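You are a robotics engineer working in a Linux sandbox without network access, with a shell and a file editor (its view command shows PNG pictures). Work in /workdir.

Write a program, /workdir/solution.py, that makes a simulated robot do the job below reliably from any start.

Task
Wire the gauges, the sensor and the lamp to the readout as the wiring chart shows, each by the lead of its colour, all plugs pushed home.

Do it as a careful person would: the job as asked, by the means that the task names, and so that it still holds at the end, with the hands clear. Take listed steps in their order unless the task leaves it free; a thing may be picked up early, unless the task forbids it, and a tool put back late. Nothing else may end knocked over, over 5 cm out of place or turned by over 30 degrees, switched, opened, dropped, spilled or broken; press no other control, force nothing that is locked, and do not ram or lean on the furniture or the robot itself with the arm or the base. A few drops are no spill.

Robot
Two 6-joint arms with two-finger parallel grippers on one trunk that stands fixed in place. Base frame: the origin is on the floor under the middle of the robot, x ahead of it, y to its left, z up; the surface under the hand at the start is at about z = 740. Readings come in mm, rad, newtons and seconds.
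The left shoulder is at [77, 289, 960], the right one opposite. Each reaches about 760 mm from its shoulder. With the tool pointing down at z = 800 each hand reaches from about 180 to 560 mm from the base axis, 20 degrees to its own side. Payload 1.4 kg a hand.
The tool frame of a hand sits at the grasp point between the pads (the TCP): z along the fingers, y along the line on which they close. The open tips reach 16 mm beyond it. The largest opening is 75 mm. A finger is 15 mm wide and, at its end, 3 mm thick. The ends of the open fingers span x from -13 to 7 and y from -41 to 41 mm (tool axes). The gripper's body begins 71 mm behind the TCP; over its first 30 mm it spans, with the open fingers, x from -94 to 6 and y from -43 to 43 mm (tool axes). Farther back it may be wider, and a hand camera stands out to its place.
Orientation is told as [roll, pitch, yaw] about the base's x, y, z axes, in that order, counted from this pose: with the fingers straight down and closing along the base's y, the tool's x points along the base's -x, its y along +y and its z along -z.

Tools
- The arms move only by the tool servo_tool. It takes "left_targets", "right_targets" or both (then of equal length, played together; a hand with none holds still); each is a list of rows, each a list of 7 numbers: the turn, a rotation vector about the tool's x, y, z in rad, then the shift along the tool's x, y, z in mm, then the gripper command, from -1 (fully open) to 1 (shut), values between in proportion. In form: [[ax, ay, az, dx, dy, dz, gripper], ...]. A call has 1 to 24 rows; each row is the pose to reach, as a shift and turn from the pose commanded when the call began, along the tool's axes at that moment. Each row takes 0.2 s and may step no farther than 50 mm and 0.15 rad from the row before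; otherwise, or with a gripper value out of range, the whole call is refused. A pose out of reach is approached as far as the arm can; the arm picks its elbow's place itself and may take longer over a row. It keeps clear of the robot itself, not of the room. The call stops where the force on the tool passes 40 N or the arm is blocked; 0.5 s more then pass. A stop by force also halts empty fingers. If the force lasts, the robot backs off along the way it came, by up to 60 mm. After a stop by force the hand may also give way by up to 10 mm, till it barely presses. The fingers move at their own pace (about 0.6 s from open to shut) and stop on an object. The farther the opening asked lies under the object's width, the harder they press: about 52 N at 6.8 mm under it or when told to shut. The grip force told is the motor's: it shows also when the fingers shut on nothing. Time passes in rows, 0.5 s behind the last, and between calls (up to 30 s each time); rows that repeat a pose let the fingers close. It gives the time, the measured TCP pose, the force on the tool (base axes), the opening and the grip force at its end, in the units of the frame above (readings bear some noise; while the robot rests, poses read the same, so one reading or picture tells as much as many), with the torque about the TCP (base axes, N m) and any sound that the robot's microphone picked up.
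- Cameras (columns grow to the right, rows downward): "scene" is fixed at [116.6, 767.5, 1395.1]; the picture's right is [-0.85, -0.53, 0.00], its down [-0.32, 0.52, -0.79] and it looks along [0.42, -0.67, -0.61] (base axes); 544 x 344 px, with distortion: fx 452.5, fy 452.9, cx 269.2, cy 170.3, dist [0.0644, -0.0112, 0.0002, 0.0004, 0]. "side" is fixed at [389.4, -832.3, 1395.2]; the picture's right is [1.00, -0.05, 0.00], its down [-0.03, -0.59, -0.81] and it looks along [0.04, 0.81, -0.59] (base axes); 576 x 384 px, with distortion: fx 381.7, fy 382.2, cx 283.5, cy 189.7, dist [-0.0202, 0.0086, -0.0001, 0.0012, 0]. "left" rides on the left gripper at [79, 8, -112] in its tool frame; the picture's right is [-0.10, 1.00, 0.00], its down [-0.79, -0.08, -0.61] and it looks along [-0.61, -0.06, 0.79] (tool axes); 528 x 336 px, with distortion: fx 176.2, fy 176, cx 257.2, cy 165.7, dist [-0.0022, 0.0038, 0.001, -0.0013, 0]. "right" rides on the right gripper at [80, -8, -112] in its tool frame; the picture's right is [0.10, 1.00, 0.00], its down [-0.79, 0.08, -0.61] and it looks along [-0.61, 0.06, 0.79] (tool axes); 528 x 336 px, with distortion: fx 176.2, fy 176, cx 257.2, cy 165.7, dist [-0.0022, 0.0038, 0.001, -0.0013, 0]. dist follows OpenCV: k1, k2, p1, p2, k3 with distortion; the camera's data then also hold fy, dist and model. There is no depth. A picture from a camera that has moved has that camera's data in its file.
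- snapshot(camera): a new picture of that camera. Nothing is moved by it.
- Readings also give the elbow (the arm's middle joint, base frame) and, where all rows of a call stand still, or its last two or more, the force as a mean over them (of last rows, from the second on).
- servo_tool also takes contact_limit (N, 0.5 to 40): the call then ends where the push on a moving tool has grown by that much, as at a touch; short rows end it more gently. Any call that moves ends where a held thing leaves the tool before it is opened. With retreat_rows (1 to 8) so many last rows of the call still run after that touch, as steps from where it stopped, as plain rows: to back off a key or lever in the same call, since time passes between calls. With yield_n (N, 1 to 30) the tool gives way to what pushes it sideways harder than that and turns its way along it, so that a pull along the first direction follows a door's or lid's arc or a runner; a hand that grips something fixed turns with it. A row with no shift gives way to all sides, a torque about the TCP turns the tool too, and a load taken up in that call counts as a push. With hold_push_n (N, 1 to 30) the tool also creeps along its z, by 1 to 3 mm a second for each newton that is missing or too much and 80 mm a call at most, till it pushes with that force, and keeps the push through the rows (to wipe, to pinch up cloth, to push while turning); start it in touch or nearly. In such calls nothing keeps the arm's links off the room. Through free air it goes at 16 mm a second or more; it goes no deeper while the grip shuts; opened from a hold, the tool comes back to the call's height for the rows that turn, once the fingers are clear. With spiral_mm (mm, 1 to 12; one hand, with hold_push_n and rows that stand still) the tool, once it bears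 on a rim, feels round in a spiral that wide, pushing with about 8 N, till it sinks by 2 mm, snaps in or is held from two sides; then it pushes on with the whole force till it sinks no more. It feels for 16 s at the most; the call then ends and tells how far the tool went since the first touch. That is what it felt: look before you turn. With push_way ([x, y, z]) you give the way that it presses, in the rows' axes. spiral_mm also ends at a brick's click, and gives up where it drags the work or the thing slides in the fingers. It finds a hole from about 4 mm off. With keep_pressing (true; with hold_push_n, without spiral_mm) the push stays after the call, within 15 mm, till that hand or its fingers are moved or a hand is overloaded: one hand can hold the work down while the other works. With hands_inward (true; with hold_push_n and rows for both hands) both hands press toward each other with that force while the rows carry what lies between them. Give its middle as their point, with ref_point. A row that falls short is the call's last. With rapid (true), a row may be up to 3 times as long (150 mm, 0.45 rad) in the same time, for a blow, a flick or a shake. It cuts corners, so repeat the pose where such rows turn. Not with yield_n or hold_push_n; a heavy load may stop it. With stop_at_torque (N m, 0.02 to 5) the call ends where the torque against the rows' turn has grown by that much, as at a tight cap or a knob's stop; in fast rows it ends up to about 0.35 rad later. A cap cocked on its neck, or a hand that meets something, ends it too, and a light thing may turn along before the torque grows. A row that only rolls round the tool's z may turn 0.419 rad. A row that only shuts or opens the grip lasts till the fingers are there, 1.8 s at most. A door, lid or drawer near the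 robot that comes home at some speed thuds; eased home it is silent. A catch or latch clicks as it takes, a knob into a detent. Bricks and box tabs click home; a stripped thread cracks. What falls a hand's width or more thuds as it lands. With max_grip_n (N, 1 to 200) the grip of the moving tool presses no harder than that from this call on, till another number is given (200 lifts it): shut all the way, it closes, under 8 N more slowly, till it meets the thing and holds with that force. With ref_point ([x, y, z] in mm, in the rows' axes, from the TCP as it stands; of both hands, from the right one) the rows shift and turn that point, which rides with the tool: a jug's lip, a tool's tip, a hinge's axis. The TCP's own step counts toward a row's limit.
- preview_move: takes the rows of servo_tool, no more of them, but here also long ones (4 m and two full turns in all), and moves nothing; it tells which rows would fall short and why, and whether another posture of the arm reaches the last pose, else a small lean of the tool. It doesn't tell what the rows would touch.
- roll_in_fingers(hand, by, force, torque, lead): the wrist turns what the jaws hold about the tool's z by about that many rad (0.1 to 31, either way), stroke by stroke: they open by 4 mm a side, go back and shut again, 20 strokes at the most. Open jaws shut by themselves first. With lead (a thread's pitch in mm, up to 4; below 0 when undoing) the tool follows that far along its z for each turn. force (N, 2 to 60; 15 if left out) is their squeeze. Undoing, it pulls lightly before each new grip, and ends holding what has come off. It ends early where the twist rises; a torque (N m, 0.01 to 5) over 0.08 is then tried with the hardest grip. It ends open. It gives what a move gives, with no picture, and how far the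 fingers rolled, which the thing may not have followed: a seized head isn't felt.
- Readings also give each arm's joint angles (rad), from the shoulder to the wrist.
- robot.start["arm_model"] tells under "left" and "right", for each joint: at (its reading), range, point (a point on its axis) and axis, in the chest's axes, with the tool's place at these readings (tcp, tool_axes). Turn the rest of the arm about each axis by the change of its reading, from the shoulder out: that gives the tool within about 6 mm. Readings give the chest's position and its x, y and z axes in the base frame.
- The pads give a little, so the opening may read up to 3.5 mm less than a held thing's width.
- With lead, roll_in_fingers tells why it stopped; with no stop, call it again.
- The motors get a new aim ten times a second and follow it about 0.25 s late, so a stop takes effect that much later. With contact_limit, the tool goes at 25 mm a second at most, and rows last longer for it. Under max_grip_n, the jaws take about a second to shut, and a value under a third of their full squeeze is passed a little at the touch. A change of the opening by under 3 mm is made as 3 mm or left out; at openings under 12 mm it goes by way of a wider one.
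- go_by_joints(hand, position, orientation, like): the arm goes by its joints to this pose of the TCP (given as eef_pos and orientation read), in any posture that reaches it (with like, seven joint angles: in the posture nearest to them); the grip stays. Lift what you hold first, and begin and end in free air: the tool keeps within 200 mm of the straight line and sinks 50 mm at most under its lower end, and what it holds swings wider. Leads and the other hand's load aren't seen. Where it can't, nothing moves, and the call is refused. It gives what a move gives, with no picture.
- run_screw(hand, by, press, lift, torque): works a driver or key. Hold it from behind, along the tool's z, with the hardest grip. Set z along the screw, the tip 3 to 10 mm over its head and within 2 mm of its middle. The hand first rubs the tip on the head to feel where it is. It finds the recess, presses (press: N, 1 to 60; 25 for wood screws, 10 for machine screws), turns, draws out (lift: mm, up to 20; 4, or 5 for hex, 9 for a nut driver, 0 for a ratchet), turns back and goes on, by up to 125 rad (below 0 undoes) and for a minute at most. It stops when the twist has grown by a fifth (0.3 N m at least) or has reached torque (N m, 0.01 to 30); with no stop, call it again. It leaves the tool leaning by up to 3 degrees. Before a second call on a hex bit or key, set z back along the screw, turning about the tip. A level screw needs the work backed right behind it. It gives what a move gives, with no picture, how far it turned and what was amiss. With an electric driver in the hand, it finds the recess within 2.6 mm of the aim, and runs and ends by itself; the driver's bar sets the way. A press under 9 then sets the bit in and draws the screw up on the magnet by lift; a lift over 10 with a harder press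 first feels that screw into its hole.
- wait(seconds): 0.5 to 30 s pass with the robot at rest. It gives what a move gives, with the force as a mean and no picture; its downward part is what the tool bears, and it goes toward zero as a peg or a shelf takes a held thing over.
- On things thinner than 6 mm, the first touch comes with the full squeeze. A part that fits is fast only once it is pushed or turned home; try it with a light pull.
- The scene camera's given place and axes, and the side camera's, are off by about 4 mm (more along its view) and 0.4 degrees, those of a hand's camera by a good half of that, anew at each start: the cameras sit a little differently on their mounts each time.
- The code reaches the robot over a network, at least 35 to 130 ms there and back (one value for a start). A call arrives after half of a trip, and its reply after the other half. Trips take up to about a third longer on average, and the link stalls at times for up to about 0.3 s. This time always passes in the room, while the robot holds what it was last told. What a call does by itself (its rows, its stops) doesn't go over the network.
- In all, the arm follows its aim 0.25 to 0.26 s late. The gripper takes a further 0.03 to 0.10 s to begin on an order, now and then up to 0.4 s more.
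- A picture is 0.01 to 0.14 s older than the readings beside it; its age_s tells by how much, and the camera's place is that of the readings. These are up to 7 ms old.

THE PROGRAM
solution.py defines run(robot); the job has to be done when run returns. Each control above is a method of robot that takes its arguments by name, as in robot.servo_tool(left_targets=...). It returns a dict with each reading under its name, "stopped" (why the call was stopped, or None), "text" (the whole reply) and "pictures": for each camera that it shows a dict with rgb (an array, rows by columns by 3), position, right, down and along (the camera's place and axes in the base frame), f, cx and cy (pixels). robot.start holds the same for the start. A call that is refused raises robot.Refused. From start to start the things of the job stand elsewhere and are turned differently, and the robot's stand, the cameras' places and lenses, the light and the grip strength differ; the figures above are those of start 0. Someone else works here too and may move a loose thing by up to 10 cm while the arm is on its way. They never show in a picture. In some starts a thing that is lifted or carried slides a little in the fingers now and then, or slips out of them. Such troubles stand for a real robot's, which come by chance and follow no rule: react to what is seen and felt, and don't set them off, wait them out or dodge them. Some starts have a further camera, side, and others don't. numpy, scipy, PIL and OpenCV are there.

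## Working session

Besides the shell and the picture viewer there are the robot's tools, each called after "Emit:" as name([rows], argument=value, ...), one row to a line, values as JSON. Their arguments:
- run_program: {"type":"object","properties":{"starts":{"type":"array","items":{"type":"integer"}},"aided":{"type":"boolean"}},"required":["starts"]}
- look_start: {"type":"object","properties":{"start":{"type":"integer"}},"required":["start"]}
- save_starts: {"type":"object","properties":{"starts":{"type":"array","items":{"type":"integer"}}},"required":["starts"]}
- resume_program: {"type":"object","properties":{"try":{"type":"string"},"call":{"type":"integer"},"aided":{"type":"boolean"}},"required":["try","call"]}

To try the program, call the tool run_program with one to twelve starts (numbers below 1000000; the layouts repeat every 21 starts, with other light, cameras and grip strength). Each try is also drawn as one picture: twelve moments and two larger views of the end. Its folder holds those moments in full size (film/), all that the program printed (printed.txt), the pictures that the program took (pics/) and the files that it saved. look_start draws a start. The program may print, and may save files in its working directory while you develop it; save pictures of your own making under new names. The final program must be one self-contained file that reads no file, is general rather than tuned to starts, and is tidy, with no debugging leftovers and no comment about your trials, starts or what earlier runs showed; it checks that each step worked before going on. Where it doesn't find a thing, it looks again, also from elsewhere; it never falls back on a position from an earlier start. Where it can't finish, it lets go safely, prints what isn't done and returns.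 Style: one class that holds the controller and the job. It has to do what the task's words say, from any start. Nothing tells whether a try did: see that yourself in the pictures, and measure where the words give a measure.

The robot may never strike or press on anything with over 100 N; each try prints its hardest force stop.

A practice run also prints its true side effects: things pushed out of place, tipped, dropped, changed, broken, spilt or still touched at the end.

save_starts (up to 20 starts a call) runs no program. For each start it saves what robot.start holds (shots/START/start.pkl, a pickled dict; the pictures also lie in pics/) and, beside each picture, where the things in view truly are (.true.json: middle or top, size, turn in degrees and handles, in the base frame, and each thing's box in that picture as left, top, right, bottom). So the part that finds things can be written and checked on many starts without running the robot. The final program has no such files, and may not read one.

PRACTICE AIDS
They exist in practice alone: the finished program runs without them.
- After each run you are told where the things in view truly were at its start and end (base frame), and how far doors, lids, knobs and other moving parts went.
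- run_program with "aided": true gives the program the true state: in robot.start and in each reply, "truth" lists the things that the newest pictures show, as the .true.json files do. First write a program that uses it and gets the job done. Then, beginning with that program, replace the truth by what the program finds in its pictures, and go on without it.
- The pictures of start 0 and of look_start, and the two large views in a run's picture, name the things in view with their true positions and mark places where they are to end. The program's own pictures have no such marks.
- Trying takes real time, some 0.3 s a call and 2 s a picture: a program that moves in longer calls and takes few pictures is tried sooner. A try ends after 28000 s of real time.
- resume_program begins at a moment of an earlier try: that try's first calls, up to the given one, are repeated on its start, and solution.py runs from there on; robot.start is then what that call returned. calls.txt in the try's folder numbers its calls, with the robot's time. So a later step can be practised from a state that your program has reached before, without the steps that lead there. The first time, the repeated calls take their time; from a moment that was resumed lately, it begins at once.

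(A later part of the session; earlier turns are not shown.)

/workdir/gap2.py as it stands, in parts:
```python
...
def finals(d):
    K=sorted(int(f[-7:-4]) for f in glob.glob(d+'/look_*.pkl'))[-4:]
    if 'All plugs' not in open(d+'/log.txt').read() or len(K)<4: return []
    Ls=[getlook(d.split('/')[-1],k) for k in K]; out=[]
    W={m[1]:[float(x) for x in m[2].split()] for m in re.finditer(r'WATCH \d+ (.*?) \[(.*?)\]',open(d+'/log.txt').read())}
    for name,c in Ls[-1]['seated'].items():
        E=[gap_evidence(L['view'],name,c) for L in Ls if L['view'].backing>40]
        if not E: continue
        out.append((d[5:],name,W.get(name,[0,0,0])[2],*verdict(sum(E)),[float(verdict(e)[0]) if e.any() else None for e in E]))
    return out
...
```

```bash
cd /workdir; cat src/00_head.py
```

```text
"""Wire the gauges, the sensor and the lamp to the readout.

Each lead is found with a hand's camera, plugged in at its instrument and then at the readout.
A plug counts as home once it is heard to snap in and is felt to stay in.

All planning is done in the bench frame: its origin is on the table under the middle of the
readout, x points at the instruments and z up.  Lengths are in mm, poses are 4 x 4 matrices.
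A plug's frame sits in the middle of its body, with z along the pin and y across the fingers.
"""
from contextlib import suppress
from dataclasses import dataclass, replace
from itertools import islice, product

import cv2
import numpy as np
from scipy.spatial.transform import Rotation

# The wiring chart, in an order that leaves each hand room beside the plugs that are already in.
WIRING = {"left": (("red", "micrometer", "3"), ("yellow", "height gauge", "2")),
          "right": (("black", "sensor", "TRIG"), ("blue", "ring gauge", "1"), ("orange", "lamp", "OUT"))}

# ---------------------------------------------------------------- the robot

HANDS = ("left", "right")
SIDE = {"left": 1, "right": -1}
JOINTS = [0, 1, 3, 4, 5, 6]                     # the readings carry one dummy joint
STIFFNESS = np.array([330e3, 400e3, 300e3, 16e3, 15e3, 15e3])      # N mm / rad
FLEX = 0.11                                     # the links bend by this share of what the joints give
FULL_OPENING = 75.0
GRIP_POINT = np.array([-3.0, 0.0, 9.0])         # the middle of the pads' hold on a plug
FINGERTIPS = np.array([(5.5, 0, 16), (-6, 0, 16)])                 # the corners of the fingers' ends
# Stretches of an open finger's outline as its camera sees it.
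FINGER_EDGES = np.array([[(-21.2, 37.5, -3.7), (-7.5, 37.5, 12.9)],
                         [(-5, 37.5, 15.3), (3, 37.5, 16)], [(5, 41.2, 14), (5, 44.9, -6)]])
SHELF = (-200, 162, -440, 440, 800, 875)        # x0, x1, y0, y1, z0, z1 in the base frame

# ---------------------------------------------------------------- the bench and the leads

TABLE_HEIGHT = 740.0
TABLE = (-105, 595, -600, 600)                  # boxes are x0, x1, y0, y1 and, if given, the height
HOUSINGS = {
    "readout": (-52, 52, -110, 110, 41),
    "height gauge": (165, 275, 155, 255, 64),
    "micrometer": (165, 255, 15, 125, 64),
    "ring gauge": (165, 255, -95, -15, 64),
    "sensor": (165, 235, -180, -120, 64),
    "lamp": (165, 235, -265, -205, 64),
}
HOUSING_ROUNDING = 3.0
DISPLAY = (-42, -14, -22, 98)
# What stands on the housings, and the room that the chart may take.
FITTINGS = ((205, 268, 175, 235, 200), (205, 245, -15, 118, 112), (200, 252, -82, -28, 86),
            (202, 226, -176, -124, 110), (190, 236, -258, -212, 184))
CHART_ROOM = (310, 600, -215, 345, 330)

DEVICE_SOCKETS = {name: (165, (box[2] + box[3]) / 2, 34)
                  for name, box in HOUSINGS.items() if name != "readout"}
READOUT_SOCKETS = {name: (30, y, 41)
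                   for name, y in zip(("1", "2", "3", "TRIG", "OUT"), (80, 40, 0, -40, -80))}
SOCKETS = {**DEVICE_SOCKETS, **READOUT_SOCKETS}
WIDE_SOCKETS = ("sensor", "lamp", "TRIG", "OUT")

HUES = {"red": 2, "orange": 24.5, "yellow": 48, "blue": 221, "green": 135}
PIN_LENGTH = {"yellow": 14, "red": 14, "blue": 14, "black": 10, "orange": 10}
PLUG_HALF = np.array([8.0, 8.0, 16.0])
PLUG_ROUNDING = 3.0
SLEEVE_RADIUS = 5.0
LEAD_RADIUS = 2.5
LEAD_SPAN = 280                                 # of the cable between the sleeves, not quite taut
ARCHES = (80, 170)                              # how far aside and how high a wired lead may stand

# ---------------------------------------------------------------- how the job is done

# Where the left hand looks over the table from (the right one is its mirror): x, y, z, heading, tilt.
VIEWPOINTS = ((50, 290, 160, 0, 0), (90, 290, 160, -50, 5), (-30, 370, 110, 0, 5), (200, 370, 150, -10, 10),
              (30, 130, 170, 50, 0), (90, 450, 110, -50, 5))
CHECKPOINTS = ((30, 110, 210, 0, 15), VIEWPOINTS[0])
REGISTER_TRIES = 5
LEAST_BACKING = 15                              # for a view of the bench to count as a fix
MAP_STEP = 2.5
MAP_SHAPE = (481, 281)

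# Ways to take a lying plug or cable, as the tool's tilt and its turn from the pin's heading.
FOR_DEVICE = [(40, 0), (35, 0), (40, 15), (40, -15), (40, 30), (40, -30)]
FOR_READOUT = [(47, 0), (44, 0), (46, 15), (46, -15), (46, 30), (46, -30)]
FROM_BEHIND = [(tilt, 0) for tilt in (25, 15, 5)]
FROM_AHEAD = [(tilt, 180) for tilt in (15, 30, 0, 40, -15)]
ASKEW = [(tilt, yaw) for yaw in (25, -25, 45, -45) for tilt in (20, 35, 45)]
CABLE_WAYS = [(tilt, side * yaw) for yaws, tilts in (((0, 180), (20, 30, 8)), ((25, 155), (20, 30)),
                                                     ((0, 180, 25, 155, 45, 135, 62, 118), (44,)))
              for yaw in yaws for side in (1, -1)[:1 + bool(yaw % 180)] for tilt in tilts]
HOVER = 65
GRASP_OPENING = 30
RELEASE_OPENING = 25
PLUG_WIDTHS = (12.5, 22)                        # between the fingers, flat or on edge
FLAT_WIDTH = 16.8
THINNEST = 0.6                                  # fingers closer than this hold nothing
REGRIP_ROLL = np.radians(22)
CRANE_HEIGHT = 400                              # from here a lead hangs free of the table,
OVERHANG = 80                                   # with its far end this much behind the held plug

ROOM_TO_PLUG = 2
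BESIDE = (0, 9)                                 # where the pin feels for the face round a socket
SEARCH = ((0, 0), (3, 0), (-3, 0), (1.5, 2.6), (-1.5, -2.6), (-1.5, 2.6), (1.5, -2.6), (6, 0), (-6, 0))
ROCKING = np.radians(3)
PUSHES = (10, 14, 18, 22, 26, 30)               # N
LAST_PUSH = 20                                  # once a plug has snapped in
USUAL_PUSH = 22                                 # at the readout, a plug that needs more stands on a cable,
SPRING_BACK = 1.9                               # and so does one that stays this far out
FOOTPRINT = 12.5                                # no cable may lie this near to a socket of the readout
WIPES = (55, 80, -60, -90)                      # the fingers' strokes against one that is seen there,
WIPE_START = 17                                 # which begin this far before the socket
# The pin's strokes against one that is felt, in two rounds: forward, outward.
SWEEPS = (((0, 50), (36, 6)), ((-30, 10), (25, 40)))
ATTEMPTS = 24                                   # for one lead


class Trouble(Exception):
    """A step did not work out; the job may try it again, knowing of these plugs on the table."""

    def __init__(self, message, plugs=()):
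        super().__init__(message)
        self.plugs = list(plugs)


# ---------------------------------------------------------------- geometry

def pose(rotation=np.eye(3), position=(0, 0, 0)):
    result = np.eye(4)
    result[:3, :3], result[:3, 3] = rotation, position
    return result


def shift(x, y=None, z=None):
    return pose(position=x if y is None else (x, y, z))


def turn(vector):
    return pose(cv2.Rodrigues(np.asarray(vector, float))[0])


def screw(twist):
    """The pose for a shift (mm) and a rotation vector (rad), given as six numbers."""
    return shift(twist[:3]) @ turn(twist[3:])


def twist_of(frame):
    return np.r_[frame[:3, 3], cv2.Rodrigues(frame[:3, :3])[0].ravel()]


def inverse(frame):
    return pose(frame[:3, :3].T, -frame[:3, :3].T @ frame[:3, 3])


def carry(frame, points):
    return np.asarray(points, float) @ frame[:3, :3].T + frame[:3, 3]


def unit(vectors):
    return vectors / (np.linalg.norm(vectors, axis=-1, keepdims=True) + 1e-12)


def nearest_rotation(matrix):
    u, _, vt = np.linalg.svd(np.asarray(matrix, float))
    return u @ vt


def tool_pose(position, heading=0.0, tilt=0.0):
    """Fingers down, then leaning forward by tilt, the whole turned to heading (degrees)."""
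    return (shift(position) @ turn([0, 0, np.radians(heading)])
            @ turn([0, np.radians(180 - tilt), 0]))


def lying_plug(x, y, heading):
    return tool_pose((x, y, PLUG_HALF[0]), heading, 90)


def heading_of(frame):
    return np.degrees(np.arctan2(-frame[0, 1], frame[1, 1]))


def unrolled(plug):
    """The plug turned about its pin till its sides are upright."""
    return tool_pose(plug[:3, 3], bearing(plug[:2, 2]), np.degrees(np.arccos(-plug[2, 2])))


def roll_of(plug):
    """How far (degrees, 45 at the most) a plug is turned about its pin from lying flat."""
    return (bearing((inverse(unrolled(plug)) @ plug)[:2, 0]) + 45) % 90 - 45


def bearing(way):
    return np.degrees(np.arctan2(way[1], way[0]))


def wrap(degrees):
    return (degrees + 180) % 360 - 180


def sizes(millimetres, degrees):
    """Six numbers to scale a twist by, from one or three lengths and one or three angles."""
    return np.r_[np.ones(3) * millimetres, np.radians(np.ones(3) * degrees)]


def nudge(frame, twist):
    """The frame shifted, and turned about its own origin, in the outer axes."""
    return pose(turn(twist[3:])[:3, :3] @ frame[:3, :3], frame[:3, 3] + twist[:3])


def difference(frame, other):
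    """The nudge that takes `other` to `frame`."""
    return np.r_[frame[:3, 3] - other[:3, 3], twist_of(frame @ inverse(other))[3:]]


def between(start, end, millimetres, radians):
    """Poses on the straight way to `end`, no farther apart than this."""
    way = difference(end, start)
    count = int(max(np.linalg.norm(way[:3]) / millimetres, np.linalg.norm(way[3:]) / radians)) + 1
    return [nudge(start, way * k / count) for k in range(1, count + 1)]


def apart(frame, other):
    return np.linalg.norm(frame[:2, 3] - other[:2, 3])


def pin_angle(held):
    """How far (degrees) a held plug's pin is turned from the fingers toward the camera."""
    return np.degrees(np.arctan2(held[0, 2], held[2, 2]))


def opening_for(way):
    """The fingers need more room round what lies askew between them."""
    return min(GRASP_OPENING + 0.35 * abs(wrap(2 * way[1])), FULL_OPENING)


def pin_tip(colour):
    return shift(0, 0, PLUG_HALF[2] + PIN_LENGTH[colour])


def squared(held):
    """A plug's pose in the tool frame once the fingers have centred and aligned it."""
    return shift(held[0, 3], 0, held[2, 3]) @ turn([0, np.radians(pin_angle(held)), 0])


def box_limits(boxes, floor=0):
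    """Lower and upper corners of boxes that stand on the table, or at this height."""
    boxes = np.array(list(boxes), float)
    return np.c_[boxes[:, [0, 2]], np.full(len(boxes), floor)], boxes[:, [1, 3, 4]]


def box_distance(points, low, high):
    """From each point to the nearest box; below zero inside one."""
    gap = np.maximum(low - points[..., None, :], points[..., None, :] - high)
    return (np.linalg.norm(np.maximum(gap, 0), axis=-1) + np.minimum(gap.max(-1), 0)).min(-1)


def hidden(points, eye, low, high):
    """Which points lie behind or inside one of the boxes, seen from the eye."""
    way = (eye - points)[..., None, :] + 1e-9
    a, b = (low - points[..., None, :]) / way, (high - points[..., None, :]) / way
    enter, leave = np.minimum(a, b).max(-1), np.maximum(a, b).min(-1)
    return ((leave > np.maximum(enter, 0)) & (enter < 1)).any(-1)


def box_outline(centre, half, rounding, eye, spacing):
    """Points and directions on the edges that the eye sees of a rounded box.

    The third result tells which of them are on its silhouette.
    """
    points, ways, outer = [], [], []
    for axis in range(3):
        a, b = (axis + 1) % 3, (axis + 2) % 3
        reach = half[axis] - rounding - 0.5
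        steps = np.linspace(-reach, reach, max(3, int(2 * reach / spacing)))
        for sign_a, sign_b in ((1, 1), (1, -1), (-1, 1), (-1, -1)):
            out = np.zeros(3)
            out[a], out[b] = sign_a, sign_b
            core = centre + out * (half - rounding)
            facing = (eye - core) * out
            seen = int(facing[a] > rounding) + int(facing[b] > rounding)
            if not seen:
                continue
            way = np.eye(3)[axis]
            normal = unit(out if seen == 2 else np.cross(way, eye - core))
            normal = normal * np.sign(normal @ out)
            points += [core + rounding * normal + s * way for s in steps]
            ways += [way] * len(steps)
            outer += [seen == 1] * len(steps)
    return np.array(points), np.array(ways), np.array(outer)


def hand_spheres(opening):
    """Spheres (x, y, z, radius) that wrap the gripper and its camera, in the tool frame."""
    gap = opening / 2
    finger = [(2, 1.5, 13, 3.5), (-4, 1.5, 13, 3.5), (1, 3, 2, 6), (-12, 3, 1, 6), (-3, 6, -16, 10),
              (-23, 5, -16, 9), (-8, 10, -42, 15), (-42, 9, -38, 13), (-66, 8, -50, 10),
              (-87, 6, -58, 8)]
    fingers = [(x, side * (gap + y), z, r) for x, y, z, r in finger for side in (1, -1)]
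    body = [(x, y, -76, 16) for x in (-10, -44, -78) for y in (-30, 0, 30)]
    body += [(-44, 0, z, 33) for z in (-105, -140, -175)]
    camera = [(x, 0, -120, 8) for x in (5, 25, 45, 62)] + [(86, 0, -120, 21)]
    return np.array(fingers + body + camera, float)


def hand_hulls(opening):
    """The corners of the two fingers and of their rail, in the tool frame."""
    finger = np.array([(7, 0, 16), (7, 4, 16), (-7, 0, 16), (-7, 4, 16), (6, 0, -62), (6, 28, -55),
                       (6, 28, -86), (-90, 0, -58), (-90, 22, -58)]) + (0, opening / 2, 0)
    return finger, finger * (1, -1, 1), np.array(list(product((6, -90), (46, -46), (-57, -100))))


@dataclass
class Chain:
    """An arm's joints, as axes in space at the angles `rest`."""

    rest: np.ndarray
    limits: np.ndarray
    points: np.ndarray
    axes: np.ndarray
    tool: np.ndarray

    @classmethod
    def of(cls, model, chest):
        rest, limits, points, axes = (np.array(model[key], float)[JOINTS]
                                      for key in ("at", "range", "point", "axis"))
        tool = pose(nearest_rotation(np.transpose(model["tool_axes"])), model["tcp"])
        return cls(rest, limits, carry(chest, points), unit(axes) @ chest[:3, :3].T, chest @ tool)

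    def links(self, angles):
        """The tool's pose, and each joint's point and axis."""
        frame, points, axes = np.eye(4), [], []
        for point, axis, angle in zip(self.points, self.axes, angles - self.rest):
            points.append(frame[:3, :3] @ point + frame[:3, 3])
            axes.append(frame[:3, :3] @ axis)
            rotation = cv2.Rodrigues(axis * angle)[0]
            frame = frame @ pose(rotation, point - rotation @ point)
        return frame @ self.tool, np.array(points), np.array(axes)

    def jacobian(self, angles):
        tool, points, axes = self.links(angles)
        return tool, np.vstack([np.cross(axes, tool[:3, 3] - points).T, axes.T])

    def solve(self, goal, seed=None):
        """Joint angles for a tool pose, or None if the arm cannot take it."""
        if seed is None:
            offset = goal[:3, 3] - self.points[0]
            azimuth = np.arctan2(offset[1], offset[0])
            roll = (np.radians(heading_of(goal)) - azimuth + np.pi) % (2 * np.pi) - np.pi
            seed = np.array([azimuth * self.axes[0, 2], 0.7, 1.5, 0.5, np.pi / 2,
                             -np.clip(roll, -1.6, 1.6) * self.axes[0, 2]])
        weights = np.array([1, 1, 1, 200, 200, 200.0])
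        angles = seed
        for _ in range(25):
            tool, jacobian = self.jacobian(angles)
            error = weights * difference(goal, tool)
            if np.abs(error).max() < 0.05:
                return angles
            jacobian = jacobian * weights[:, None]
            step = np.linalg.solve(jacobian.T @ jacobian + 25 * np.eye(6), jacobian.T @ error)
            angles = np.clip(angles + step * min(1, 0.5 / np.abs(step).max()), *self.limits.T)
        return None

    def slack(self, angles):
        """How far (degrees) the nearest joint is from its stop."""
        return np.degrees(np.minimum(angles - self.limits[:, 0], self.limits[:, 1] - angles).min())

    def spheres(self, angles, opening):
        """Spheres round the hand, the wrist's motor and the forearm."""
        tool, points, axes = self.links(angles)
        hand = hand_spheres(opening)
        hand[:, :3] = carry(tool, hand[:, :3])
        out = axes[4] * np.sign(axes[4] @ (points[4] - points[5]))
        rim = [np.cos(a) * axes[3] + np.sin(a) * np.cross(out, axes[3]) for a in np.arange(8) * np.pi / 4]
        motor = [(*(points[4] + 20 * out), 32)] + [(*(points[4] + 42 * out + 21 * way), 11) for way in rim]
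        arm = [(*(points[3] + points[4]) / 2, 38)]
        arm += [(*(points[3] + s * (points[2] - points[3])), 42) for s in np.linspace(0, 1, 6)]
        return np.vstack([hand, motor, arm])
```

```bash
cd /workdir; cat src/20_plugs.py; cat reg2.py; cat harness.py stub.py stub_st.py stub_res.py
```

```text
def on_table(points, margin):
    x0, x1, y0, y1 = TABLE
    x, y = points[..., 0], points[..., 1]
    return (x > x0 + margin) & (x < x1 - margin) & (y > y0 + margin) & (y < y1 - margin)


def off_housings(points):
    return box_distance(points, *box_limits(HOUSINGS.values()))


def on_plane(view, pixels, height):
    rays = view.rays(pixels)
    return view.eye + rays * (height - view.eye[2]) / np.minimum(rays[:, 2:], -1e-3)


def table_map(view, height, step, middle=None, size=None):
    """Points of a level plane over the table, their pixels, and which of them the view sees."""
    if middle is None:
        bounds = np.reshape(TABLE, (2, 2))
        middle, size = bounds.mean(1), np.ptp(bounds, axis=1) / 2
    xs, ys = (np.arange(-s, s + 0.01, step) + m for s, m in zip(size * np.ones(2), middle))
    grid = np.stack(np.meshgrid(xs, ys, [height]), -1)[:, :, 0]
    pixels = view.project(grid)
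    seen = view.sees(pixels) & on_table(grid, 2) & ((grid - view.eye) @ view.frame[:3, 2] > 20)
    low, high = box_limits([*HOUSINGS.values(), *FITTINGS, CHART_ROOM])
    seen[seen] = ~hidden(grid[seen], view.eye, low - 1, high + 1)
    return grid, pixels, seen


def map_places(points):
    """Where these points are in a map of the whole table."""
    return (points[..., :2] - (TABLE[0], TABLE[2])) / MAP_STEP


def at_places(chart, points):
    return sample(chart, map_places(points), outside=0.0)


def long_marks(marks, length):
    """Where the marks join up to at least this length, as a cable does and a plug's sleeve does not."""
    _, labels, boxes, _ = cv2.connectedComponentsWithStats(cv2.dilate(np.uint8(marks), np.ones((3, 3))))
    return (np.hypot(boxes[:, 2], boxes[:, 3]) > length)[labels] & (labels > 0)


def plug_outline(view, plug):
    """The silhouette of a plug's body: points and ways in its frame, pixels, outward normals."""
    points, ways, outer = box_outline(np.zeros(3), PLUG_HALF, PLUG_ROUNDING,
                                      carry(inverse(plug), view.eye), 3)
    points, ways = points[outer], ways[outer]
    pixels, _, normals = image_normals(view, carry(plug, points), ways @ plug[:3, :3].T)
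    normals *= np.sign(((pixels - view.project(plug[:3, 3])) * normals).sum(1))[:, None]
    return points, ways, pixels, normals


def match_plug(view, tint, plugs, reach, step):
    """Which of these plug poses, shifted in the picture, fits best: score, pose and pixel."""
    steps = np.arange(-reach, reach + 0.01, step)
    moves = np.stack(np.meshgrid(steps, steps), -1).reshape(-1, 1, 2)
    best = (-1, None, None)
    for plug in plugs:
        _, _, rim, normals = plug_outline(view, plug)
        middle = view.project(plug[:3, 3])
        inside, outside = (sample(tint, rim + k * normals + moves) for k in (-1.5, 1.5))
        shape = (np.clip(1.6 * (inside - outside), -0.5, 1) * view.sees(rim + moves)).mean(1)
        score = shape * sample(tint, (rim + middle) / 2 + moves).mean(1)
        if score.max() > best[0]:
            best = (score.max(), plug, middle + moves[score.argmax(), 0])
    return best


def tail_evidence(view, tint, dark, plug):
    """How plainly a dark sleeve and a cable leave the rear of this plug, from 0 to 1."""
    _, _, rim, normals = plug_outline(view, plug)
    hull = cv2.convexHull((rim + 1.5 * normals).astype(np.float32))

    def shown(image, points):
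        pixels = view.project(carry(plug, points))
        free = view.sees(pixels) & [cv2.pointPolygonTest(hull, tuple(map(float, p)), False) < 0
                                    for p in pixels]
        return (sample(image, pixels) @ free + 0.3) / (free.sum() + 1)

    sleeve = shown(dark, [(0, y, z) for y in (-2, 0, 2) for z in (-19, -21.5, -24)])
    steps = np.arange(3, 34, 3.0)
    cable = max(shown(tint, np.c_[droop * steps, (slant + bend * steps) * steps, -28 - steps])
                for droop, slant, bend in product((0, 0.15), np.linspace(-0.4, 0.4, 9), (-0.012, 0, 0.012)))
    return 0.4 * sleeve + 0.6 * cable


def find_plugs(view, colour, middle=None, size=None):
    """The plugs of a colour that lie on the table, as (score, pose), the surest first."""
    tint, dark = (likeness(view.rgb, c).astype(np.float32) for c in (colour, "black"))
    grid, pixels, seen = table_map(view, PLUG_HALF[0], 2.0, middle, size)
    bulk = cv2.blur(sample(tint, pixels) * seen, (7, 7))
    peaks = np.argwhere((bulk > 0.55) & (bulk == cv2.dilate(bulk, np.ones((9, 9)))))
    plugs, tried = [], []
    for row, column in sorted(peaks, key=lambda peak: -bulk[tuple(peak)]):
        place = grid[row, column]
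        if len(tried) > 40 or any(np.linalg.norm(place - other) < 12 for other in tried):
            continue
        tried.append(place)
        scale = view.focal[0] / ((place - view.eye) @ view.frame[:3, 2])
        heading = 0
        for turns, reach, step in ((range(0, 180, 15), 14, 2), (range(-9, 10, 3), 3, 0.75)):
            guesses = [lying_plug(*place[:2], heading + angle) for angle in turns]
            score, plug, pixel = match_plug(view, tint, guesses, reach * scale, step * scale)
            place, heading = on_plane(view, pixel, PLUG_HALF[0])[0], heading_of(plug)
            if score < 0.3:
                break
        if score > 0.4 and off_housings(place) > 5 and on_table(place, 4):
            ends = [lying_plug(*place[:2], heading + angle) for angle in (0, 180)]
            tails = [tail_evidence(view, tint, dark, plug) for plug in ends]
            plugs.append((0.6 * score + 0.4 * max(tails), ends[np.argmax(tails)]))
    plugs.sort(key=lambda found: -found[0])
    return [(score, plug) for k, (score, plug) in enumerate(plugs) if score > 0.5
            and all(apart(plug, other) > 17 for _, other in plugs[:k])]


def find_propped(view, colour, plug):
    """A plug near this one that its cable holds up on its nose, as a list of one or none.

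    It is given like a plug that lies on the table behind it.
    """
    guesses = [lying_plug(*plug[:2, 3], heading_of(plug) + angle) @ turn([0, np.radians(pitch), 0])
               @ turn([0, 0, np.radians(roll)])
               for angle, pitch, roll in product(range(-30, 31, 10), (15, 28), (-30, 0, 30))]
    scale = view.focal[0] / ((plug[:3, 3] - view.eye) @ view.frame[:3, 2])
    tint = likeness(view.rgb, colour).astype(np.float32)
    score, plug, pixel = match_plug(view, tint, guesses, 18 * scale, 1.2 * scale)
    return [lying_plug(*on_plane(view, pixel, PLUG_HALF[0])[0, :2], bearing(plug[:2, 2]))] * int(score > 0.5)


def fit_plug(view, colour, plug, doubt, reach=3):
    """Refine a plug's pose, of covariance `doubt`, on the edges of its body.

    Gives the pose, its covariance and the share of its outline that the picture backs.
    """
    prior = (plug, np.linalg.inv(doubt))
    tint = likeness(view.rgb, colour).astype(np.float32)
    for reach in (reach, reach, 2, 2, 1.5, 1.5):
        points, ways, pixels, outward = plug_outline(view, plug)
        found, normals, strength = find_edges(view, carry(plug, points), ways @ plug[:3, :3].T,
                                              reach)
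        drop = sample(tint, found - 2 * outward) - sample(tint, found + 2.5 * outward)
        weights = 3 * ramp(strength, 8, 30) * ramp(drop, 0.1, 0.5)
        plug, error, total = fit_step(view, plug, points, found + 0.2 * outward, normals,
                                      weights, reach / 2, prior)
    return plug, np.linalg.inv(total), np.mean((np.abs(error) < 0.7) & (weights > 0.5))


def plug_guesses(view, plug, unsure):
    """How a plug that was found on the table may lie, as (pose, covariance, score).

    It lies flat, or its stiff cable holds it up, on its nose or rolled to any angle.  The table's
    height is known with the variance `unsure`.
    """
    guesses = [(plug, spread((np.sqrt(0.5 + unsure), 3, 3), (5, 2, 2)), 0.25)]
    for pitch, roll in ((0, -22), (0, 0), (0, 22), (0, 45), (22, 0)):
        turned = plug @ turn([0, np.radians(pitch), 0]) @ turn([0, 0, np.radians(roll)])
        sight = np.r_[unit(carry(inverse(turned), view.eye)), 0, 0, 0]
        guesses.append((turned @ shift((3 + pitch / 6) * sight[:3]),
                        spread(2.5, (8, 8, 12)) + 36 * np.outer(sight, sight), 0))
    return guesses


def richness(rgb, colour):
    """How much of this colour each pixel holds; a white gloss does not change it."""
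    if colour == "black":
        return -rgb.mean(-1) / 2
    pure = cv2.cvtColor(np.float32([[[HUES[colour], 1, 1]]]), cv2.COLOR_HSV2RGB).ravel()
    return rgb @ unit(pure - pure.mean())


def seated_share(view, name, colour):
    """How much of a plug the view shows in a socket, from 0 to 1, or None if that place is hidden."""
    points = carry(socket_frame(name), list(product((-4, 0, 4), (-4, 0, 4), (-8, -14, -20))))
    pixels = view.project(points)
    neighbours = [(x - 12, x + 12, y - 12, y + 12, z + 90)
                  for other, (x, y, z) in READOUT_SOCKETS.items() if other != name]
    boxes = box_limits([*HOUSINGS.values(), *neighbours])
    if not view.sees(pixels).all() or hidden(points, view.eye, *boxes).any():
        return None
    return sample(likeness(view.rgb, colour).astype(np.float32), pixels).mean()


def cable_by_socket(view, name):
    """The level way in which to wipe a cable from round a socket of the readout, or None if it is free.

    On the white top every cable is a stripe that is dark in one colour at least; what looks
    wider than that is high above it.
    """
    steps = np.arange(-24, 24.1, 0.5)
    grid = np.stack(np.meshgrid(steps, steps, [LEAD_RADIUS]), -1)[:, :, 0]
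    pixels = view.project(grid + SOCKETS[name])
    shade = sample(view.rgb, pixels).min(-1)
    around = cv2.morphologyEx(shade, cv2.MORPH_CLOSE, cv2.getStructuringElement(cv2.MORPH_ELLIPSE, (15, 15)))
    radius = np.linalg.norm(grid[..., :2], axis=-1)
    stripes = (shade < 0.6 * around) & view.sees(pixels) & (radius > 5.5)
    if (stripes & (radius < FOOTPRINT)).sum() < 20:
        return None
    places = grid[stripes & (radius < FOOTPRINT + 3)][:, :2]
    across = np.linalg.eigh(np.cov(places.T))[1][:, 0]
    return across * np.copysign(1, across @ places.mean(0))


def held_edges(plug, up):
    """The edges of a held plug that run from finger to finger, as its camera sees them from behind.

    Gives points, with the ways that lead off the rear face, for the front of the upper side, the
    rear face's upper edge, its lower edge beside the sleeve, and the sleeve's foot.
    """
    steps = np.linspace(-1, 1, 21)
    square = np.array([(a, b, 0) for a in steps for b in steps if max(abs(a), abs(b)) == 1])
    core = square * (PLUG_HALF - PLUG_ROUNDING) @ plug[:3, :3].T
    middle, beside = np.linspace(-5, 5, 9), np.array([-6, -5.3, -4.6, 4.6, 5.3, 6])
    edges = []
    for end, out, columns in ((1, up, middle), (-1, up, middle), (-1, -up, beside)):
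        aside = columns[:, None] - core[:, 1]
        bulge = np.sqrt(np.maximum(PLUG_ROUNDING ** 2 - aside ** 2, 0))
        last = np.argmax(core @ out + np.where(bulge > 0, bulge, -99), 1)
        points = core[last] + np.outer(bulge[np.arange(len(last)), last], out)
        points[:, 1] = columns
        edges.append((points + carry(plug, (0, 0, end * (PLUG_HALF[2] - PLUG_ROUNDING))), out))
    around = np.linspace(-1, 1, 7)[:, None]
    ring = np.cos(around) * unit(up - plug[:3, 2] * (plug[:3, 2] @ up)) + np.sin(around) * (0, 1, 0)
    return edges + [(carry(plug, (0, 0, -PLUG_HALF[2])) + SLEEVE_RADIUS * ring, -ring)]


def find_held(view, colour, held):
    """A held plug's pose, from a view in the tool frame, and how clearly the plug shows.

    The view tells the plug's angle and its place across the line of sight; poses close to `held`
    are favoured.  The upper side, seen at a slant, is glossy and may have lost its colour.
    """
    up = np.cross(unit((held[:3, 3] - view.eye) * (1, 0, 1)), (0, 1, 0))
    steps = np.linspace(-2.5, 2.5, 61)
    moves = np.outer(2.5 * steps, up)[:, None]

    def contrast(points, ways, plain=0.0):
        inside, outside = (sample(view.rgb, view.project(points + k * ways + moves),
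                                  method=cv2.INTER_CUBIC) for k in (-0.8, 0.8))
        return np.sqrt(np.maximum(richness(inside - outside, colour),
                                  plain * np.linalg.norm(inside - outside, axis=-1))).mean(1)

    best = (-np.inf, held, 0)
    for step in steps:
        plug = held @ turn([0, np.radians(8 * step), 0])
        if plug[:3, 2] @ up < 0:
            continue
        (front, _), (crease, _), rear, foot = held_edges(plug, up)
        clear = contrast(*rear) + (contrast(*foot) if colour != "black" else 0)
        side_shows = ramp(view.project(front[4])[1] - view.project(crease[4])[1], 1, 2.5)
        runs_on = contrast(front[[2, 6]] + [(0, -8, 0), (0, 8, 0)], up, 0.6)      # as a cable would
        change = steps ** 2 + step ** 2
        scores = (clear + 0.7 * contrast(crease - 0.6 * up, up, 0.6)
                  + side_shows * (contrast(front, up, 0.6) - 0.3 * runs_on - 1.5)
                  - 0.15 * change + 1.2 * np.exp(-change / 0.4))
        k = scores.argmax()
        if scores[k] > best[0]:
            best = (scores[k], shift(moves[k, 0]) @ plug, clear[k])
    return best[1:]


def find_cable(view, colour, spot):
    """The stretch of cable nearest to a spot, and how well it shows; both given like lying plugs."""
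    tint = likeness(view.rgb, colour).astype(np.float32)
    line = np.array([(PLUG_HALF[0] - LEAD_RADIUS, 0, z) for z in range(-10, 11, 2)])
    moves = list(product(range(-20, 21), range(-30, 31, 10)))
    spots = [lying_plug(*carry(spot, (0, y, 0))[:2], heading_of(spot) + angle) for y, angle in moves]
    scores = sample(tint, view.project([carry(other, line) for other in spots])).mean(1)
    best = np.argmax(scores - 0.1 * np.square(np.divide(moves, (20, 30))).sum(1))
    return scores[best], spots[best]


def marked_places(marks):
    return np.argwhere(marks > 0.3)[:, ::-1] * MAP_STEP + (TABLE[0], TABLE[2])


def bend_of(plug, marks):
    """How far to a plug's left its lead lies on average, from a map of their colour."""
    offsets = marked_places(marks) - plug[:2, 3]
    offsets = offsets[np.linalg.norm(offsets, axis=1) < 0.8 * LEAD_SPAN]
    return (offsets @ plug[:2, 1]).sum() / max(len(offsets), 1)


def cable_spots(marks):
    """Spots along the cables in a map of one colour, given like lying plugs."""
    places, headings = marked_places(marks), np.arange(0, 180, 10)
    lines = np.array([carry(lying_plug(0, 0, heading), np.outer(range(-18, 19, 3), (0, 0, 1)))[:, :2]
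                      for heading in headings])
    scores = np.minimum(at_places(marks, places[:, None, None] + lines), 0.7).mean(2)
    scores -= scores.min(1, keepdims=True)
    spots = []
    for k in np.argsort(-scores.max(1)):
        if scores[k].max() > 0.2 and all(np.linalg.norm(places[k] - spot[:2, 3]) > 15 for spot in spots):
            spots.append(lying_plug(*places[k], headings[scores[k].argmax()]))
    return spots


def find_mounting(view):
    """How far a hand's camera sits from where it is said to, from a view in the tool frame.

    The open fingers are matched as dark wedges before a lighter ground.
    """
    edges = np.vstack([FINGER_EDGES, FINGER_EDGES * (1, -1, 1)])
    points = np.linspace(edges[:, 0], edges[:, 1], 9, axis=1)
    _, _, outward = image_normals(view, points, unit(edges[:, 1:] - edges[:, :1]))
    middles = view.project(np.repeat([(-2, 39, 5), (-2, -39, 5)], 3, 0))[:, None]
    outward *= np.sign(((view.project(points) - middles) * outward).sum(-1, keepdims=True))
    grey = np.log(view.rgb.mean(2) + 10)
    best = np.zeros(3)
    for reach, step in ((11, 1), (1.5, 0.2)):
        steps = np.arange(-reach, reach + 0.01, step)
        moves = best + np.stack(np.meshgrid(steps, steps, steps), -1).reshape(-1, 3)
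        pixels = view.project(points.reshape(-1, 3) - moves[:, None])
        across = 0.8 * outward.reshape(-1, 2)
        rise = sample(grey, pixels + across) - sample(grey, pixels - across)
        best = moves[np.minimum(rise, 0.4 + 0.3 * rise).mean(1).argmax()]
    return best


from gap import *
import json,sys,pl
from PIL import Image
from multiprocessing import Pool
def mount(hand):
    s=1 if hand=='left' else -1
    return pose(nearest_rotation(np.array([[-.1*s,1,0],[-.79,-.08*s,-.61],[-.61,-.06*s,.79]]).T),(79.5,8*s,-112))
def load(a):
    f,n,c,t,tcp,O=a; j=json.load(open(f)); hand='left' if 'left' in f.split('/')[-1] else 'right'
    j['rgb']=np.array(Image.open(f[:-4]+'png').convert('RGB'))
    v=View.of(j).moved(shift(-O[0],-O[1],-740)); tool=v.frame@inverse(mount(hand))
    for cs in hand_hulls(30): v.cover(carry(tool,cs))
    best=None
    for d in (spread(6,2.5),spread(3,1.5)):
        corr,cov,b=register(v,tool[:3,3],d); v=v.moved(corr); tool=corr@tool
    v=replace(v,backing=b,rgb=v.rgb.astype(np.uint8),blocked=v.blocked.astype(np.uint8))
    return n,c,t,v
def views(run):
    return [(n,c,t,replace(v,rgb=v.rgb.astype(np.float32),blocked=v.blocked.astype(np.float32))) for n,c,t,v in pickle.load(open(f'v/views_{run}.pkl','rb'))]
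if __name__=='__main__':
  for run in sys.argv[1:]:
    A=[a for a in pl.pics(run) if a[4][2]>140 and abs(a[4][1])<320 and a[3]>80]
    with Pool(2) as p: pickle.dump(p.map(load,A),open(f'v/views_{run}.pkl','wb'))
"""Development wrapper: logs, overlays, states for resuming."""
import inspect, re, pickle, os, glob, numpy as np, cv2, time
import wiring
from wiring import *
import builtins
LOG=[None]
def print(*a):
    if LOG[0] is None: builtins.print(*a)
    else: builtins.print(*a,file=LOG[0],flush=True)
wiring.print=print
np.set_printoptions(precision=1,suppress=True,linewidth=220)
LAST={}
def tap(name):
    f=getattr(wiring,name)
    def g(*a,**k): LAST[name]=r=f(*a,**k); return r
    setattr(wiring,name,g)
for n in ('register','find_held','find_plugs','find_cable'): tap(n)
def overlay(view,k=2,extra=(),edges=True):
    im=cv2.resize((255*(view.rgb/255)**.75).astype(np.uint8),None,fx=k,fy=k,interpolation=cv2.INTER_CUBIC)
    def dots(P,c):
        for u in (view.project(P)+.5)*k-.5:
            if np.isfinite(u).all() and abs(u).max()<5000: cv2.circle(im,tuple(int(round(x*16)) for x in u),12,c,-1,cv2.LINE_AA,4)
    if edges:
        P=bench_edges(view)[0]
        if len(P): dots(P,(255,0,255))
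        dots(np.array([p for p in SOCKETS.values() if (p-view.eye)@view.frame[:3,2]>20]).reshape(-1,3),(0,255,0))
    for plug in extra:
        dots(carry(plug,box_outline(np.zeros(3),PLUG_HALF,PLUG_ROUNDING,carry(inverse(plug),view.eye),3)[0]),(0,255,255)); dots(carry(plug,[(0,0,z) for z in (18,22,26,30)]),(255,255,0))
    return im
class Enough(Exception): pass
LIMIT=[1e9]
class Spy:
    def __init__(s,robot,job): s._r=robot; s._j=job; s.start=robot.start; s.Refused=robot.Refused; s.n=0; s.truth=None
    def __getattr__(s,name):
        f=getattr(s._r,name)
        def call(**kw):
            r=f(**kw); s.n+=1; s.truth=r.get('truth')
            m=re.search(r'heard[^\n]*',r['text'])
            if m: print('   SOUND',s.n,m[0][:70])
            if r.get('stopped'): print('   STOP',s.n,r['stopped'])
            elif 'out of reach' in r['text']: print('   REACH',s.n)
            s._j.watch()
            if r.get('t',0)>LIMIT[0]: print('TIME LIMIT'); raise Enough
            return r
        return call
def lie(p): return '%s h%.0f'%(p[:2,3].round(),heading_of(p))
def hd(p): return '%s a%.0f'%(p[[0,2],3],pin_angle(p))
class Dev(Wiring):
    def __init__(s,robot,state=None):
        spy=Spy(robot,s); s.k=0; LOG[0]=open('log.txt','w')
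        if state:
            s.__dict__.update(pickle.load(open(glob.glob(f'/workdir/runs/{state[0]}*/state_{state[1]}.pkl')[0],'rb'))); s.robot=spy; spy.n=s.calls
        else: super().__init__(spy); pickle.dump(robot.start,open('start.pkl','wb'))
    def mark(s,name):
        s.calls=s.robot.n
        if name.endswith('held') and os.path.exists(f'state_{name}.pkl'): name+=str(s.calls)
        print('MARK',name,'call',s.calls,'t',s.reading['t'],'look',s.k)
        d={k:v for k,v in s.__dict__.items() if k not in('robot','last','raw')}; d['reading']={k:v for k,v in s.reading.items() if k!='pictures'}
        pickle.dump(d,open(f'state_{name}.pkl','wb'))
    def place(s,hand,picture):
        tool=s.where(hand); view=super().place(hand,picture); c,_,backing=LAST['register']; corr=difference(c@tool,tool)
        s.k+=1; s.last=view
        print(f'  look {s.k} {hand} call {s.robot.n} backing',round(backing),'corr',corr[:3],np.degrees(corr[3:]),s.versus(hand))
        v=replace(view,rgb=view.rgb.astype(np.uint8),blocked=view.blocked.astype(np.uint8))
        pickle.dump(dict(view=v,raw={k:x for k,x in picture.items() if k!='rgb'},reading={k:x for k,x in s.reading.items() if k!='pictures'},hand=hand,tool=s.where(hand),read=s.read(hand),held=s.held[hand],truth=s.truth(),colour=s.colour,mount=s.mounting[hand],width=s.width(hand),seated=dict(s.seated)),open(f'look_{s.k:03d}.pkl','wb'))
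        return view
    def truth(s):
        if not s.robot.truth: return []
        O=pickle.load(open('/workdir/O.pkl','rb'))[int(os.getcwd().split('start')[-1].split('_')[0])%21]
        return [(t['name'],np.array(t['centre'])-(*O[:2],740),t['yaw'],t['tilt']) for t in s.robot.truth if t['name'].endswith('plug')]
    def versus(s,hand):
        T=s.truth()
        if not T or s.held[hand] is None: return ''
        P=s.where(hand)@s.held[hand]; t=min(T,key=lambda t:np.linalg.norm(t[1]-P[:3,3]))
        mid=(PIN_LENGTH[t[0].split()[0]]-12)/2
        return 'T-e %s tilt %d/%.0f'%((carry(inverse(P),t[1])-(0,0,mid)).round(1),t[3],np.degrees(np.arccos(abs(P[2,2]))))
    def survey(s,hand,first):
        for _ in super().survey(hand,first):
            print('  survey',s.k,*['%.2f %s;'%(c,lie(p)) for c,p in LAST['find_plugs']]); yield
    def pick(s,hand,plug,way):
        print('  PICK',lie(plug),way,'t',s.reading['t']); r=super().pick(hand,plug,way); print('  held',s.k,r,'w',s.width(hand),hd(s.held[hand]),s.versus(hand)); return r
    def close_in(s,hand,plug,way):
        r=super().close_in(hand,plug,way); print('  closed roll %.0f pitch %.0f bend %.0f'%(roll_of(r[0]),np.degrees(np.arcsin(-r[0][2,2])),bend_of(plug,s.maps[s.colour]))); return r
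    def tour(s,hand,vps):
        for _ in super().tour(hand,vps):
            yield
            if vps is CHECKPOINTS: print('  inspect',s.k,{n[:4]:round(float(x),1) for n,c in s.seated.items() if (x:=seated_share(s.last,n,c)) is not None})
    def sweep(s,hand,socket,*way):
        print('  SWEEP',way); super().sweep(hand,socket,*way)
    def pinch(s,hand,spot,length,way):
        print('  PINCH len %.0f'%length,'at',lie(spot),way); super().pinch(hand,spot,length,way); print('  held',s.k,'w',s.width(hand)); return False
    def plan_rest(s,hand):
        t=super().plan_rest(hand); print('  REST',lie(t@s.held[hand])); return t
    def check_held(s,hand,*a):
        r=super().check_held(hand,*a); print('  check',s.k,'clear %.1f w'%LAST['find_held'][1],s.width(hand),hd(LAST['find_held'][0]),s.versus(hand)); return r
    def plan_socket(s,hand,name):
        s.mark(f'{name}_held'); f=super().plan_socket(hand,name); print('  socket',name,'heading %.0f'%heading_of(f),'lean %.0f'%np.degrees(np.arccos(min(1,f[:3,2]@socket_frame(name)[:3,2])))); return f
    def grip(s,hand,opening,*a):
        super().grip(hand,opening,*a)
        if opening==0: print('  grip w',s.width(hand))
    def watch(s):
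        T=s.truth(); W=s.__dict__.setdefault('watched',{})
        for name,c in s.seated.items():
            fr=socket_frame(name); C=[t for t in T if t[0].startswith(c)]
            if not C: continue
            t=min(C,key=lambda t:np.linalg.norm(t[1]-carry(fr,(0,0,-16))))
            p=np.r_[carry(inverse(fr),t[1])+(0,0,16-(PIN_LENGTH[c]-12)/2),t[3]/3]
            if np.linalg.norm(p[:3])>60: continue
            if name not in W or np.abs(W[name]-p).max()>1.2:
                W[name]=p; print('  WATCH',s.robot.n,name,p[:3].round(),t[3],[f.function for f in inspect.stack(0)[3:9] if f.filename.endswith('wiring.py')])
    def view_socket(s,hand,aside):
        k=s.k; r=super().view_socket(hand,aside); print('  peep',s.k if s.k>k else 'NONE',s.target,r if r is None else r.round(2).tolist()); return r
    def wipe(s,hand,line):
        n=s.robot.n; super().wipe(hand,line); print('  WIPE',line.round(),'calls',s.robot.n-n)
    def line_up(s,hand,socket,*a):
        r=super().line_up(hand,socket,*a); print('  lined',r,hd(s.held[hand]),s.versus(hand)); return r
    def plan_landing(s,hand,place):
        r=super().plan_landing(hand,place); print('  landing',r); return r
    def fetch(s,hand,failures):
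        s.mark(f'fetch{s.robot.n}'); return super().fetch(hand,failures)
    def insert(s,hand):
        try: super().insert(hand)
        finally:
            if s.target in s.seated: s.mark(f'{s.target}_done'); print('DONE',s.target,'t',s.reading['t'])
    def seat(s,hand,socket,*a):
        s.heard.discard('snap'); r=super().seat(hand,socket,*a); s.heard.discard('snap'); return r
    def let_go(s,hand,opening):
        if opening==RELEASE_OPENING and getattr(s,'target',None): s.seated[s.target]=s.colour; s.watch()
        super().let_go(hand,opening)
    def press(s,hand,socket,spot,force,*a):
        r=super().press(hand,socket,spot,force,*a)
        T=[t for t in s.truth() if t[0].startswith(s.colour)]; tr=''
        if T:
            t=min(T,key=lambda t:np.linalg.norm(t[1]-socket[:3,3])); tr='true %s %d'%((carry(inverse(socket),t[1])+(0,0,16+PIN_LENGTH[s.colour]-(PIN_LENGTH[s.colour]-12)/2)).round(),t[3])
        if abs(force)>4 or 'snap' in s.heard: print('  press',force,s.pin_place(hand,socket).round(1),'F',(s.reading[hand+'_ft_force']@socket[:3,:3]).round(),'snap' in s.reading['text'],tr)
        return r
def pivoted(held,angle):
    P=np.array([-5,0,2.5]); return shift(P)@turn([0,np.radians(angle-pin_angle(held)),0])@shift(-P)@held
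def getlook(run,k):
    d=pickle.load(open(glob.glob(f'/workdir/runs/{run}*/look_{k:03d}.pkl')[0],'rb')); v=d['view']; d['view']=replace(v,rgb=v.rgb.astype(np.float32),blocked=v.blocked.astype(np.float32))
    for c in hand_hulls(d['width']): d['view'].cover(carry(d['tool'],c))
    return d
import sys; sys.path.insert(0,'/workdir')
from harness import *
def run(robot):
    LIMIT[0]=2400
    with suppress(Enough): Dev(robot).wire()
import sys; sys.path.insert(0,'/workdir')
from harness import *
def run(robot):
    job=Dev(robot,STATE); LIMIT[0]=job.reading['t']+600
    with suppress(Enough):
        job.wire_lead(HAND,*WIRING[HAND][LEAD])
import sys; sys.path.insert(0,'/workdir')
from harness import *
class Proxy:
    def __init__(s,r,start): s._r=r; s.start=start
    def __getattr__(s,n): return getattr(s._r,n)
def revive(robot,missing):
    n=int(os.getcwd().split('start')[-1].split('_')[0])
    job=Dev(Proxy(robot,pickle.load(open(f'/workdir/shots/{n}/start.pkl','rb'))))
    job.reading=robot.start; O=pickle.load(open('/workdir/O.pkl','rb'))[n%21]
    job.set_bench(shift(*O[:2],740)); job.opening={h:job.width(h) for h in HANDS}
    job.seated={x:c for h in HANDS for c,*names in WIRING[h] for x in names if x not in missing}
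    return job
def run(robot):
    job=revive(robot,MISSING)
    job.look(HAND)
    job.wire_lead(HAND,*WIRING[HAND][LEAD])
    job.park(HAND); job.inspect()
```

```bash
cd /workdir; sed -i 's/^        out.append((d\[5:\]/        if not E: continue\n        out.append((d[5:]/' gap2.py; time python3 gap2.py
```

```text
height gauge 22 gap [-0.2  0.   0.8  1.2  1.2] margin [-0.6 -0.4 -0.3 -0.1] top [11.7 20.7]
micrometer 22 gap [0.2 0.2 0.8 1.  1. ] margin [-0.8 -0.5 -0.4 -0.3] top [22.1 25.1]
ring gauge 22 gap [0.2 0.5 1.  1.2 1.5] margin [-0.3 -0.1 -0.   0. ] top [16.1 18.4]
sensor 22 gap [0.  0.2 0.4 1.  1.2] margin [-2.5 -1.4 -0.2 -0.1] top [14.9 17.3]
lamp 22 gap [0.5 0.5 1.  1.2 1.5] margin [-0.2 -0.1 -0.  -0. ] top [11.  11.7]
1 22 gap [0.  0.2 0.8 1.  1.5] margin [-0.5 -0.3 -0.1  0. ] top [11.3 12.5]
2 22 gap [-0.2  0.   1.9  5.5  7. ] margin [-0.4  0.3  1.1  2. ] top [18.9 23.1]
3 22 gap [-1.  -0.2  2.   6.8  7. ] margin [-0.8  0.3  1.   1.3] top [16.9 19.3]
TRIG 22 gap [-1.8 -0.7  0.   0.5  4.8] margin [-1.5 -0.9 -0.5  0.8] top [10.3 12.7]
OUT 22 gap [0.  0.  0.5 1.2 1.2] margin [-0.8 -0.4 -0.1 -0. ] top [15.6 17.3]
('047_start126', '3', 1.0) [ 3.   0.7 18.7] [1.0, -1.25, 0.75, 7.0]
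('047_start128', '3', 1.0) [ 3.5  0.5 19.1] [0.25, 0.5, 2.75, 4.5]
('047_start128', '2', 1.0) [ 2.5  0.8 23.7] [0.25, 6.75, 0.25, 2.25]
('047_start128', 'lamp', 0.0) [ 1.5 -0.  11.7] [1.5, None, 2.0, None]
('047_start130', '3', 1.0) [ 2.   0.3 17.9] [1.25, 1.75, 0.75, 7.0]
('047_start132', '2', 1.0) [ 1.5 -0.1 22. ] [1.75, 6.25, 0.75, -1.0]
('047_start132', 'OUT', 1.0) [ 1.2 -0.3 16.1] [0.0, None, 2.0, 1.25]
('047_start136', '3', 1.0) [ 3.   0.4 19.8] [0.25, 0.25, 3.0, 6.5]
('047_start136', '2', 1.0) [ 2.5  0.6 23.6] [0.75, 4.5, 1.75, 0.5]
('047_start136', 'ring gauge', 0.0) [ 1.2 -0.  19.1] [2.5, 1.5, 0.0, 1.0]
('047_start137', '3', 1.0) [ 1.2 -0.4 16.9] [1.25, 0.75, 1.5, 0.75]
('047_start137', '2', 1.0) [ 7.   2.  20.4] [2.0, 4.5, 0.5, 7.0]
('047_start138', 'ring gauge', -1.0) [ 1.5  0.  18.3] [2.5, 1.75, 0.25, 1.0]
('047_start138', 'OUT', 1.0) [ 1.2 -0.1 15.6] [7.0, None, 0.5, 0.0]
('047_start139', '3', 1.0) [ 2.   0.7 21.5] [1.0, -1.25, 1.25, 2.25]
('047_start139', 'height gauge', 0.0) [ 1.2 -0.3 21.1] [1.0, None, 1.5, 0.0]
('047_start139', 'ring gauge', 0.0) [ 1.2 -0.1 16.1] [7.0, 0.75, -1.25, 1.25]
('047_start142', '3', 1.0) [ 1.8  0.4 19.3] [1.5, 1.5, 3.0, 7.0]
('047_start142', '2', 1.0) [ 4.8  0.3 23.3] [2.75, 6.0, 0.75, -1.0]
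('047_start142', 'sensor', 0.0) [ 1.2 -0.1 16.1] [1.0, 0.0, 1.25, 1.5]
('047_start142', 'lamp', 0.0) [ 1.2 -0.  11.4] [1.0, None, 2.0, None]
('047_start146', '3', 1.0) [ 2.   0.1 18.4] [0.75, -0.25, 0.75, 7.0]
('047_start146', '2', 1.0) [ 1.8  0.2 23.8] [1.0, 5.0, 0.5, -1.0]
('048_start149', '3', 1.0) [ 4.   0.6 19.6] [1.25, -0.75, 1.5, 4.25]
('048_start149', '2', 1.0) [ 5.5  0.9 22.2] [1.25, 5.25, 2.25, 1.75]
('048_start149', 'TRIG', 0.0) [ 4.8  0.8 10.8] [1.25, None, 5.25, 5.0]
('048_start149', 'ring gauge', 0.0) [ 1.2 -0.1 17.6] [0.25, 1.5, -0.25, 1.0]
('048_start151', '3', 1.0) [ 7.   0.5 18.5] [1.25, 1.75, 3.0, 7.0]
('048_start151', '2', 1.0) [ 3.   1.1 18.9] [0.5, 5.75, 2.0, 7.0]
('048_start153', '3', 1.0) [ 2.2  0.4 21.4] [0.5, 0.25, 1.5, 7.0]
('048_start153', '2', 1.0) [ 2.8  0.6 25.3] [0.75, 5.0, 0.75, 1.25]
('048_start154', '3', 1.0) [ 7.   1.2 19.4] [0.75, 0.75, 0.75, 7.0]
('048_start154', '2', 1.0) [ 4.8  0.8 26.2] [1.0, 5.25, 0.25, -0.75]
('048_start157', '3', 1.0) [ 3.5  1.  20.2] [1.75, 1.25, 3.25, 6.75]
('048_start157', '2', 1.0) [ 1.5  0.2 24.5] [1.25, 5.5, 1.75, 1.0]
('048_start160', '2', 1.0) [ 2.8  0.3 23.8] [0.75, 7.0, 4.0, -1.5]
('048_start163', '3', 1.0) [ 2.8  0.4 20. ] [0.5, 1.25, 1.75, 7.0]
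('048_start163', '2', 1.0) [ 2.2  0.5 23.9] [1.0, 7.0, 0.5, -0.25]
('048_start163', 'lamp', -1.0) [ 1.2 -0.  12.7] [1.25, None, 2.0, None]
('048_start164', '2', 1.0) [ 2.   0.4 23. ] [1.5, 6.75, 1.0, 0.5]
('048_start164', 'OUT', 1.0) [ 1.2 -0.2 17.8] [1.5, None, 1.75, 0.5]
('048_start165', '2', 1.0) [ 1.2 -0.  20.7] [2.0, 7.0, 0.5, 0.0]
('048_start165', '1', 1.0) [ 1.5  0.  11.3] [4.75, 3.0, 1.0, None]
('048_start166', '3', 1.0) [ 2.   0.  17.7] [1.25, 2.25, -0.25, 0.75]
('048_start166', '2', 1.0) [ 1.5 -0.1 24.1] [1.5, 5.25, 1.25, 0.25]
('048_start166', 'lamp', 0.0) [ 1.2 -0.1 11.3] [0.75, None, 1.25, None]
('048_start167', 'height gauge', 0.0) [ 1.2 -0.1 11.7] [1.25, None, 1.25, None]
('048_start167', '2', 1.0) [ 1.2  0.1 22.6] [0.0, 4.75, 1.25, 1.0]
051_start171 sensor [ 3.   2.4 15. ] [4.0, 2.5, 3.0, 4.0]
051_start171 TRIG [ 7.   0.6 10.4] [-2.0, None, 7.0, 7.0]
051_start175 micrometer [ 3.2  1.5 24.4] [2.75, 3.25, 2.75, 3.5]
041_start117 OUT [ 2.   0.5 17.5] [1.0, None, 3.25, 2.0]
041_start118 1 [ 2.   0.4 12.5] [2.5, 2.0, 2.5, None]
real	0m5.334s
user	0m8.548s
sys	0m0.464s
```

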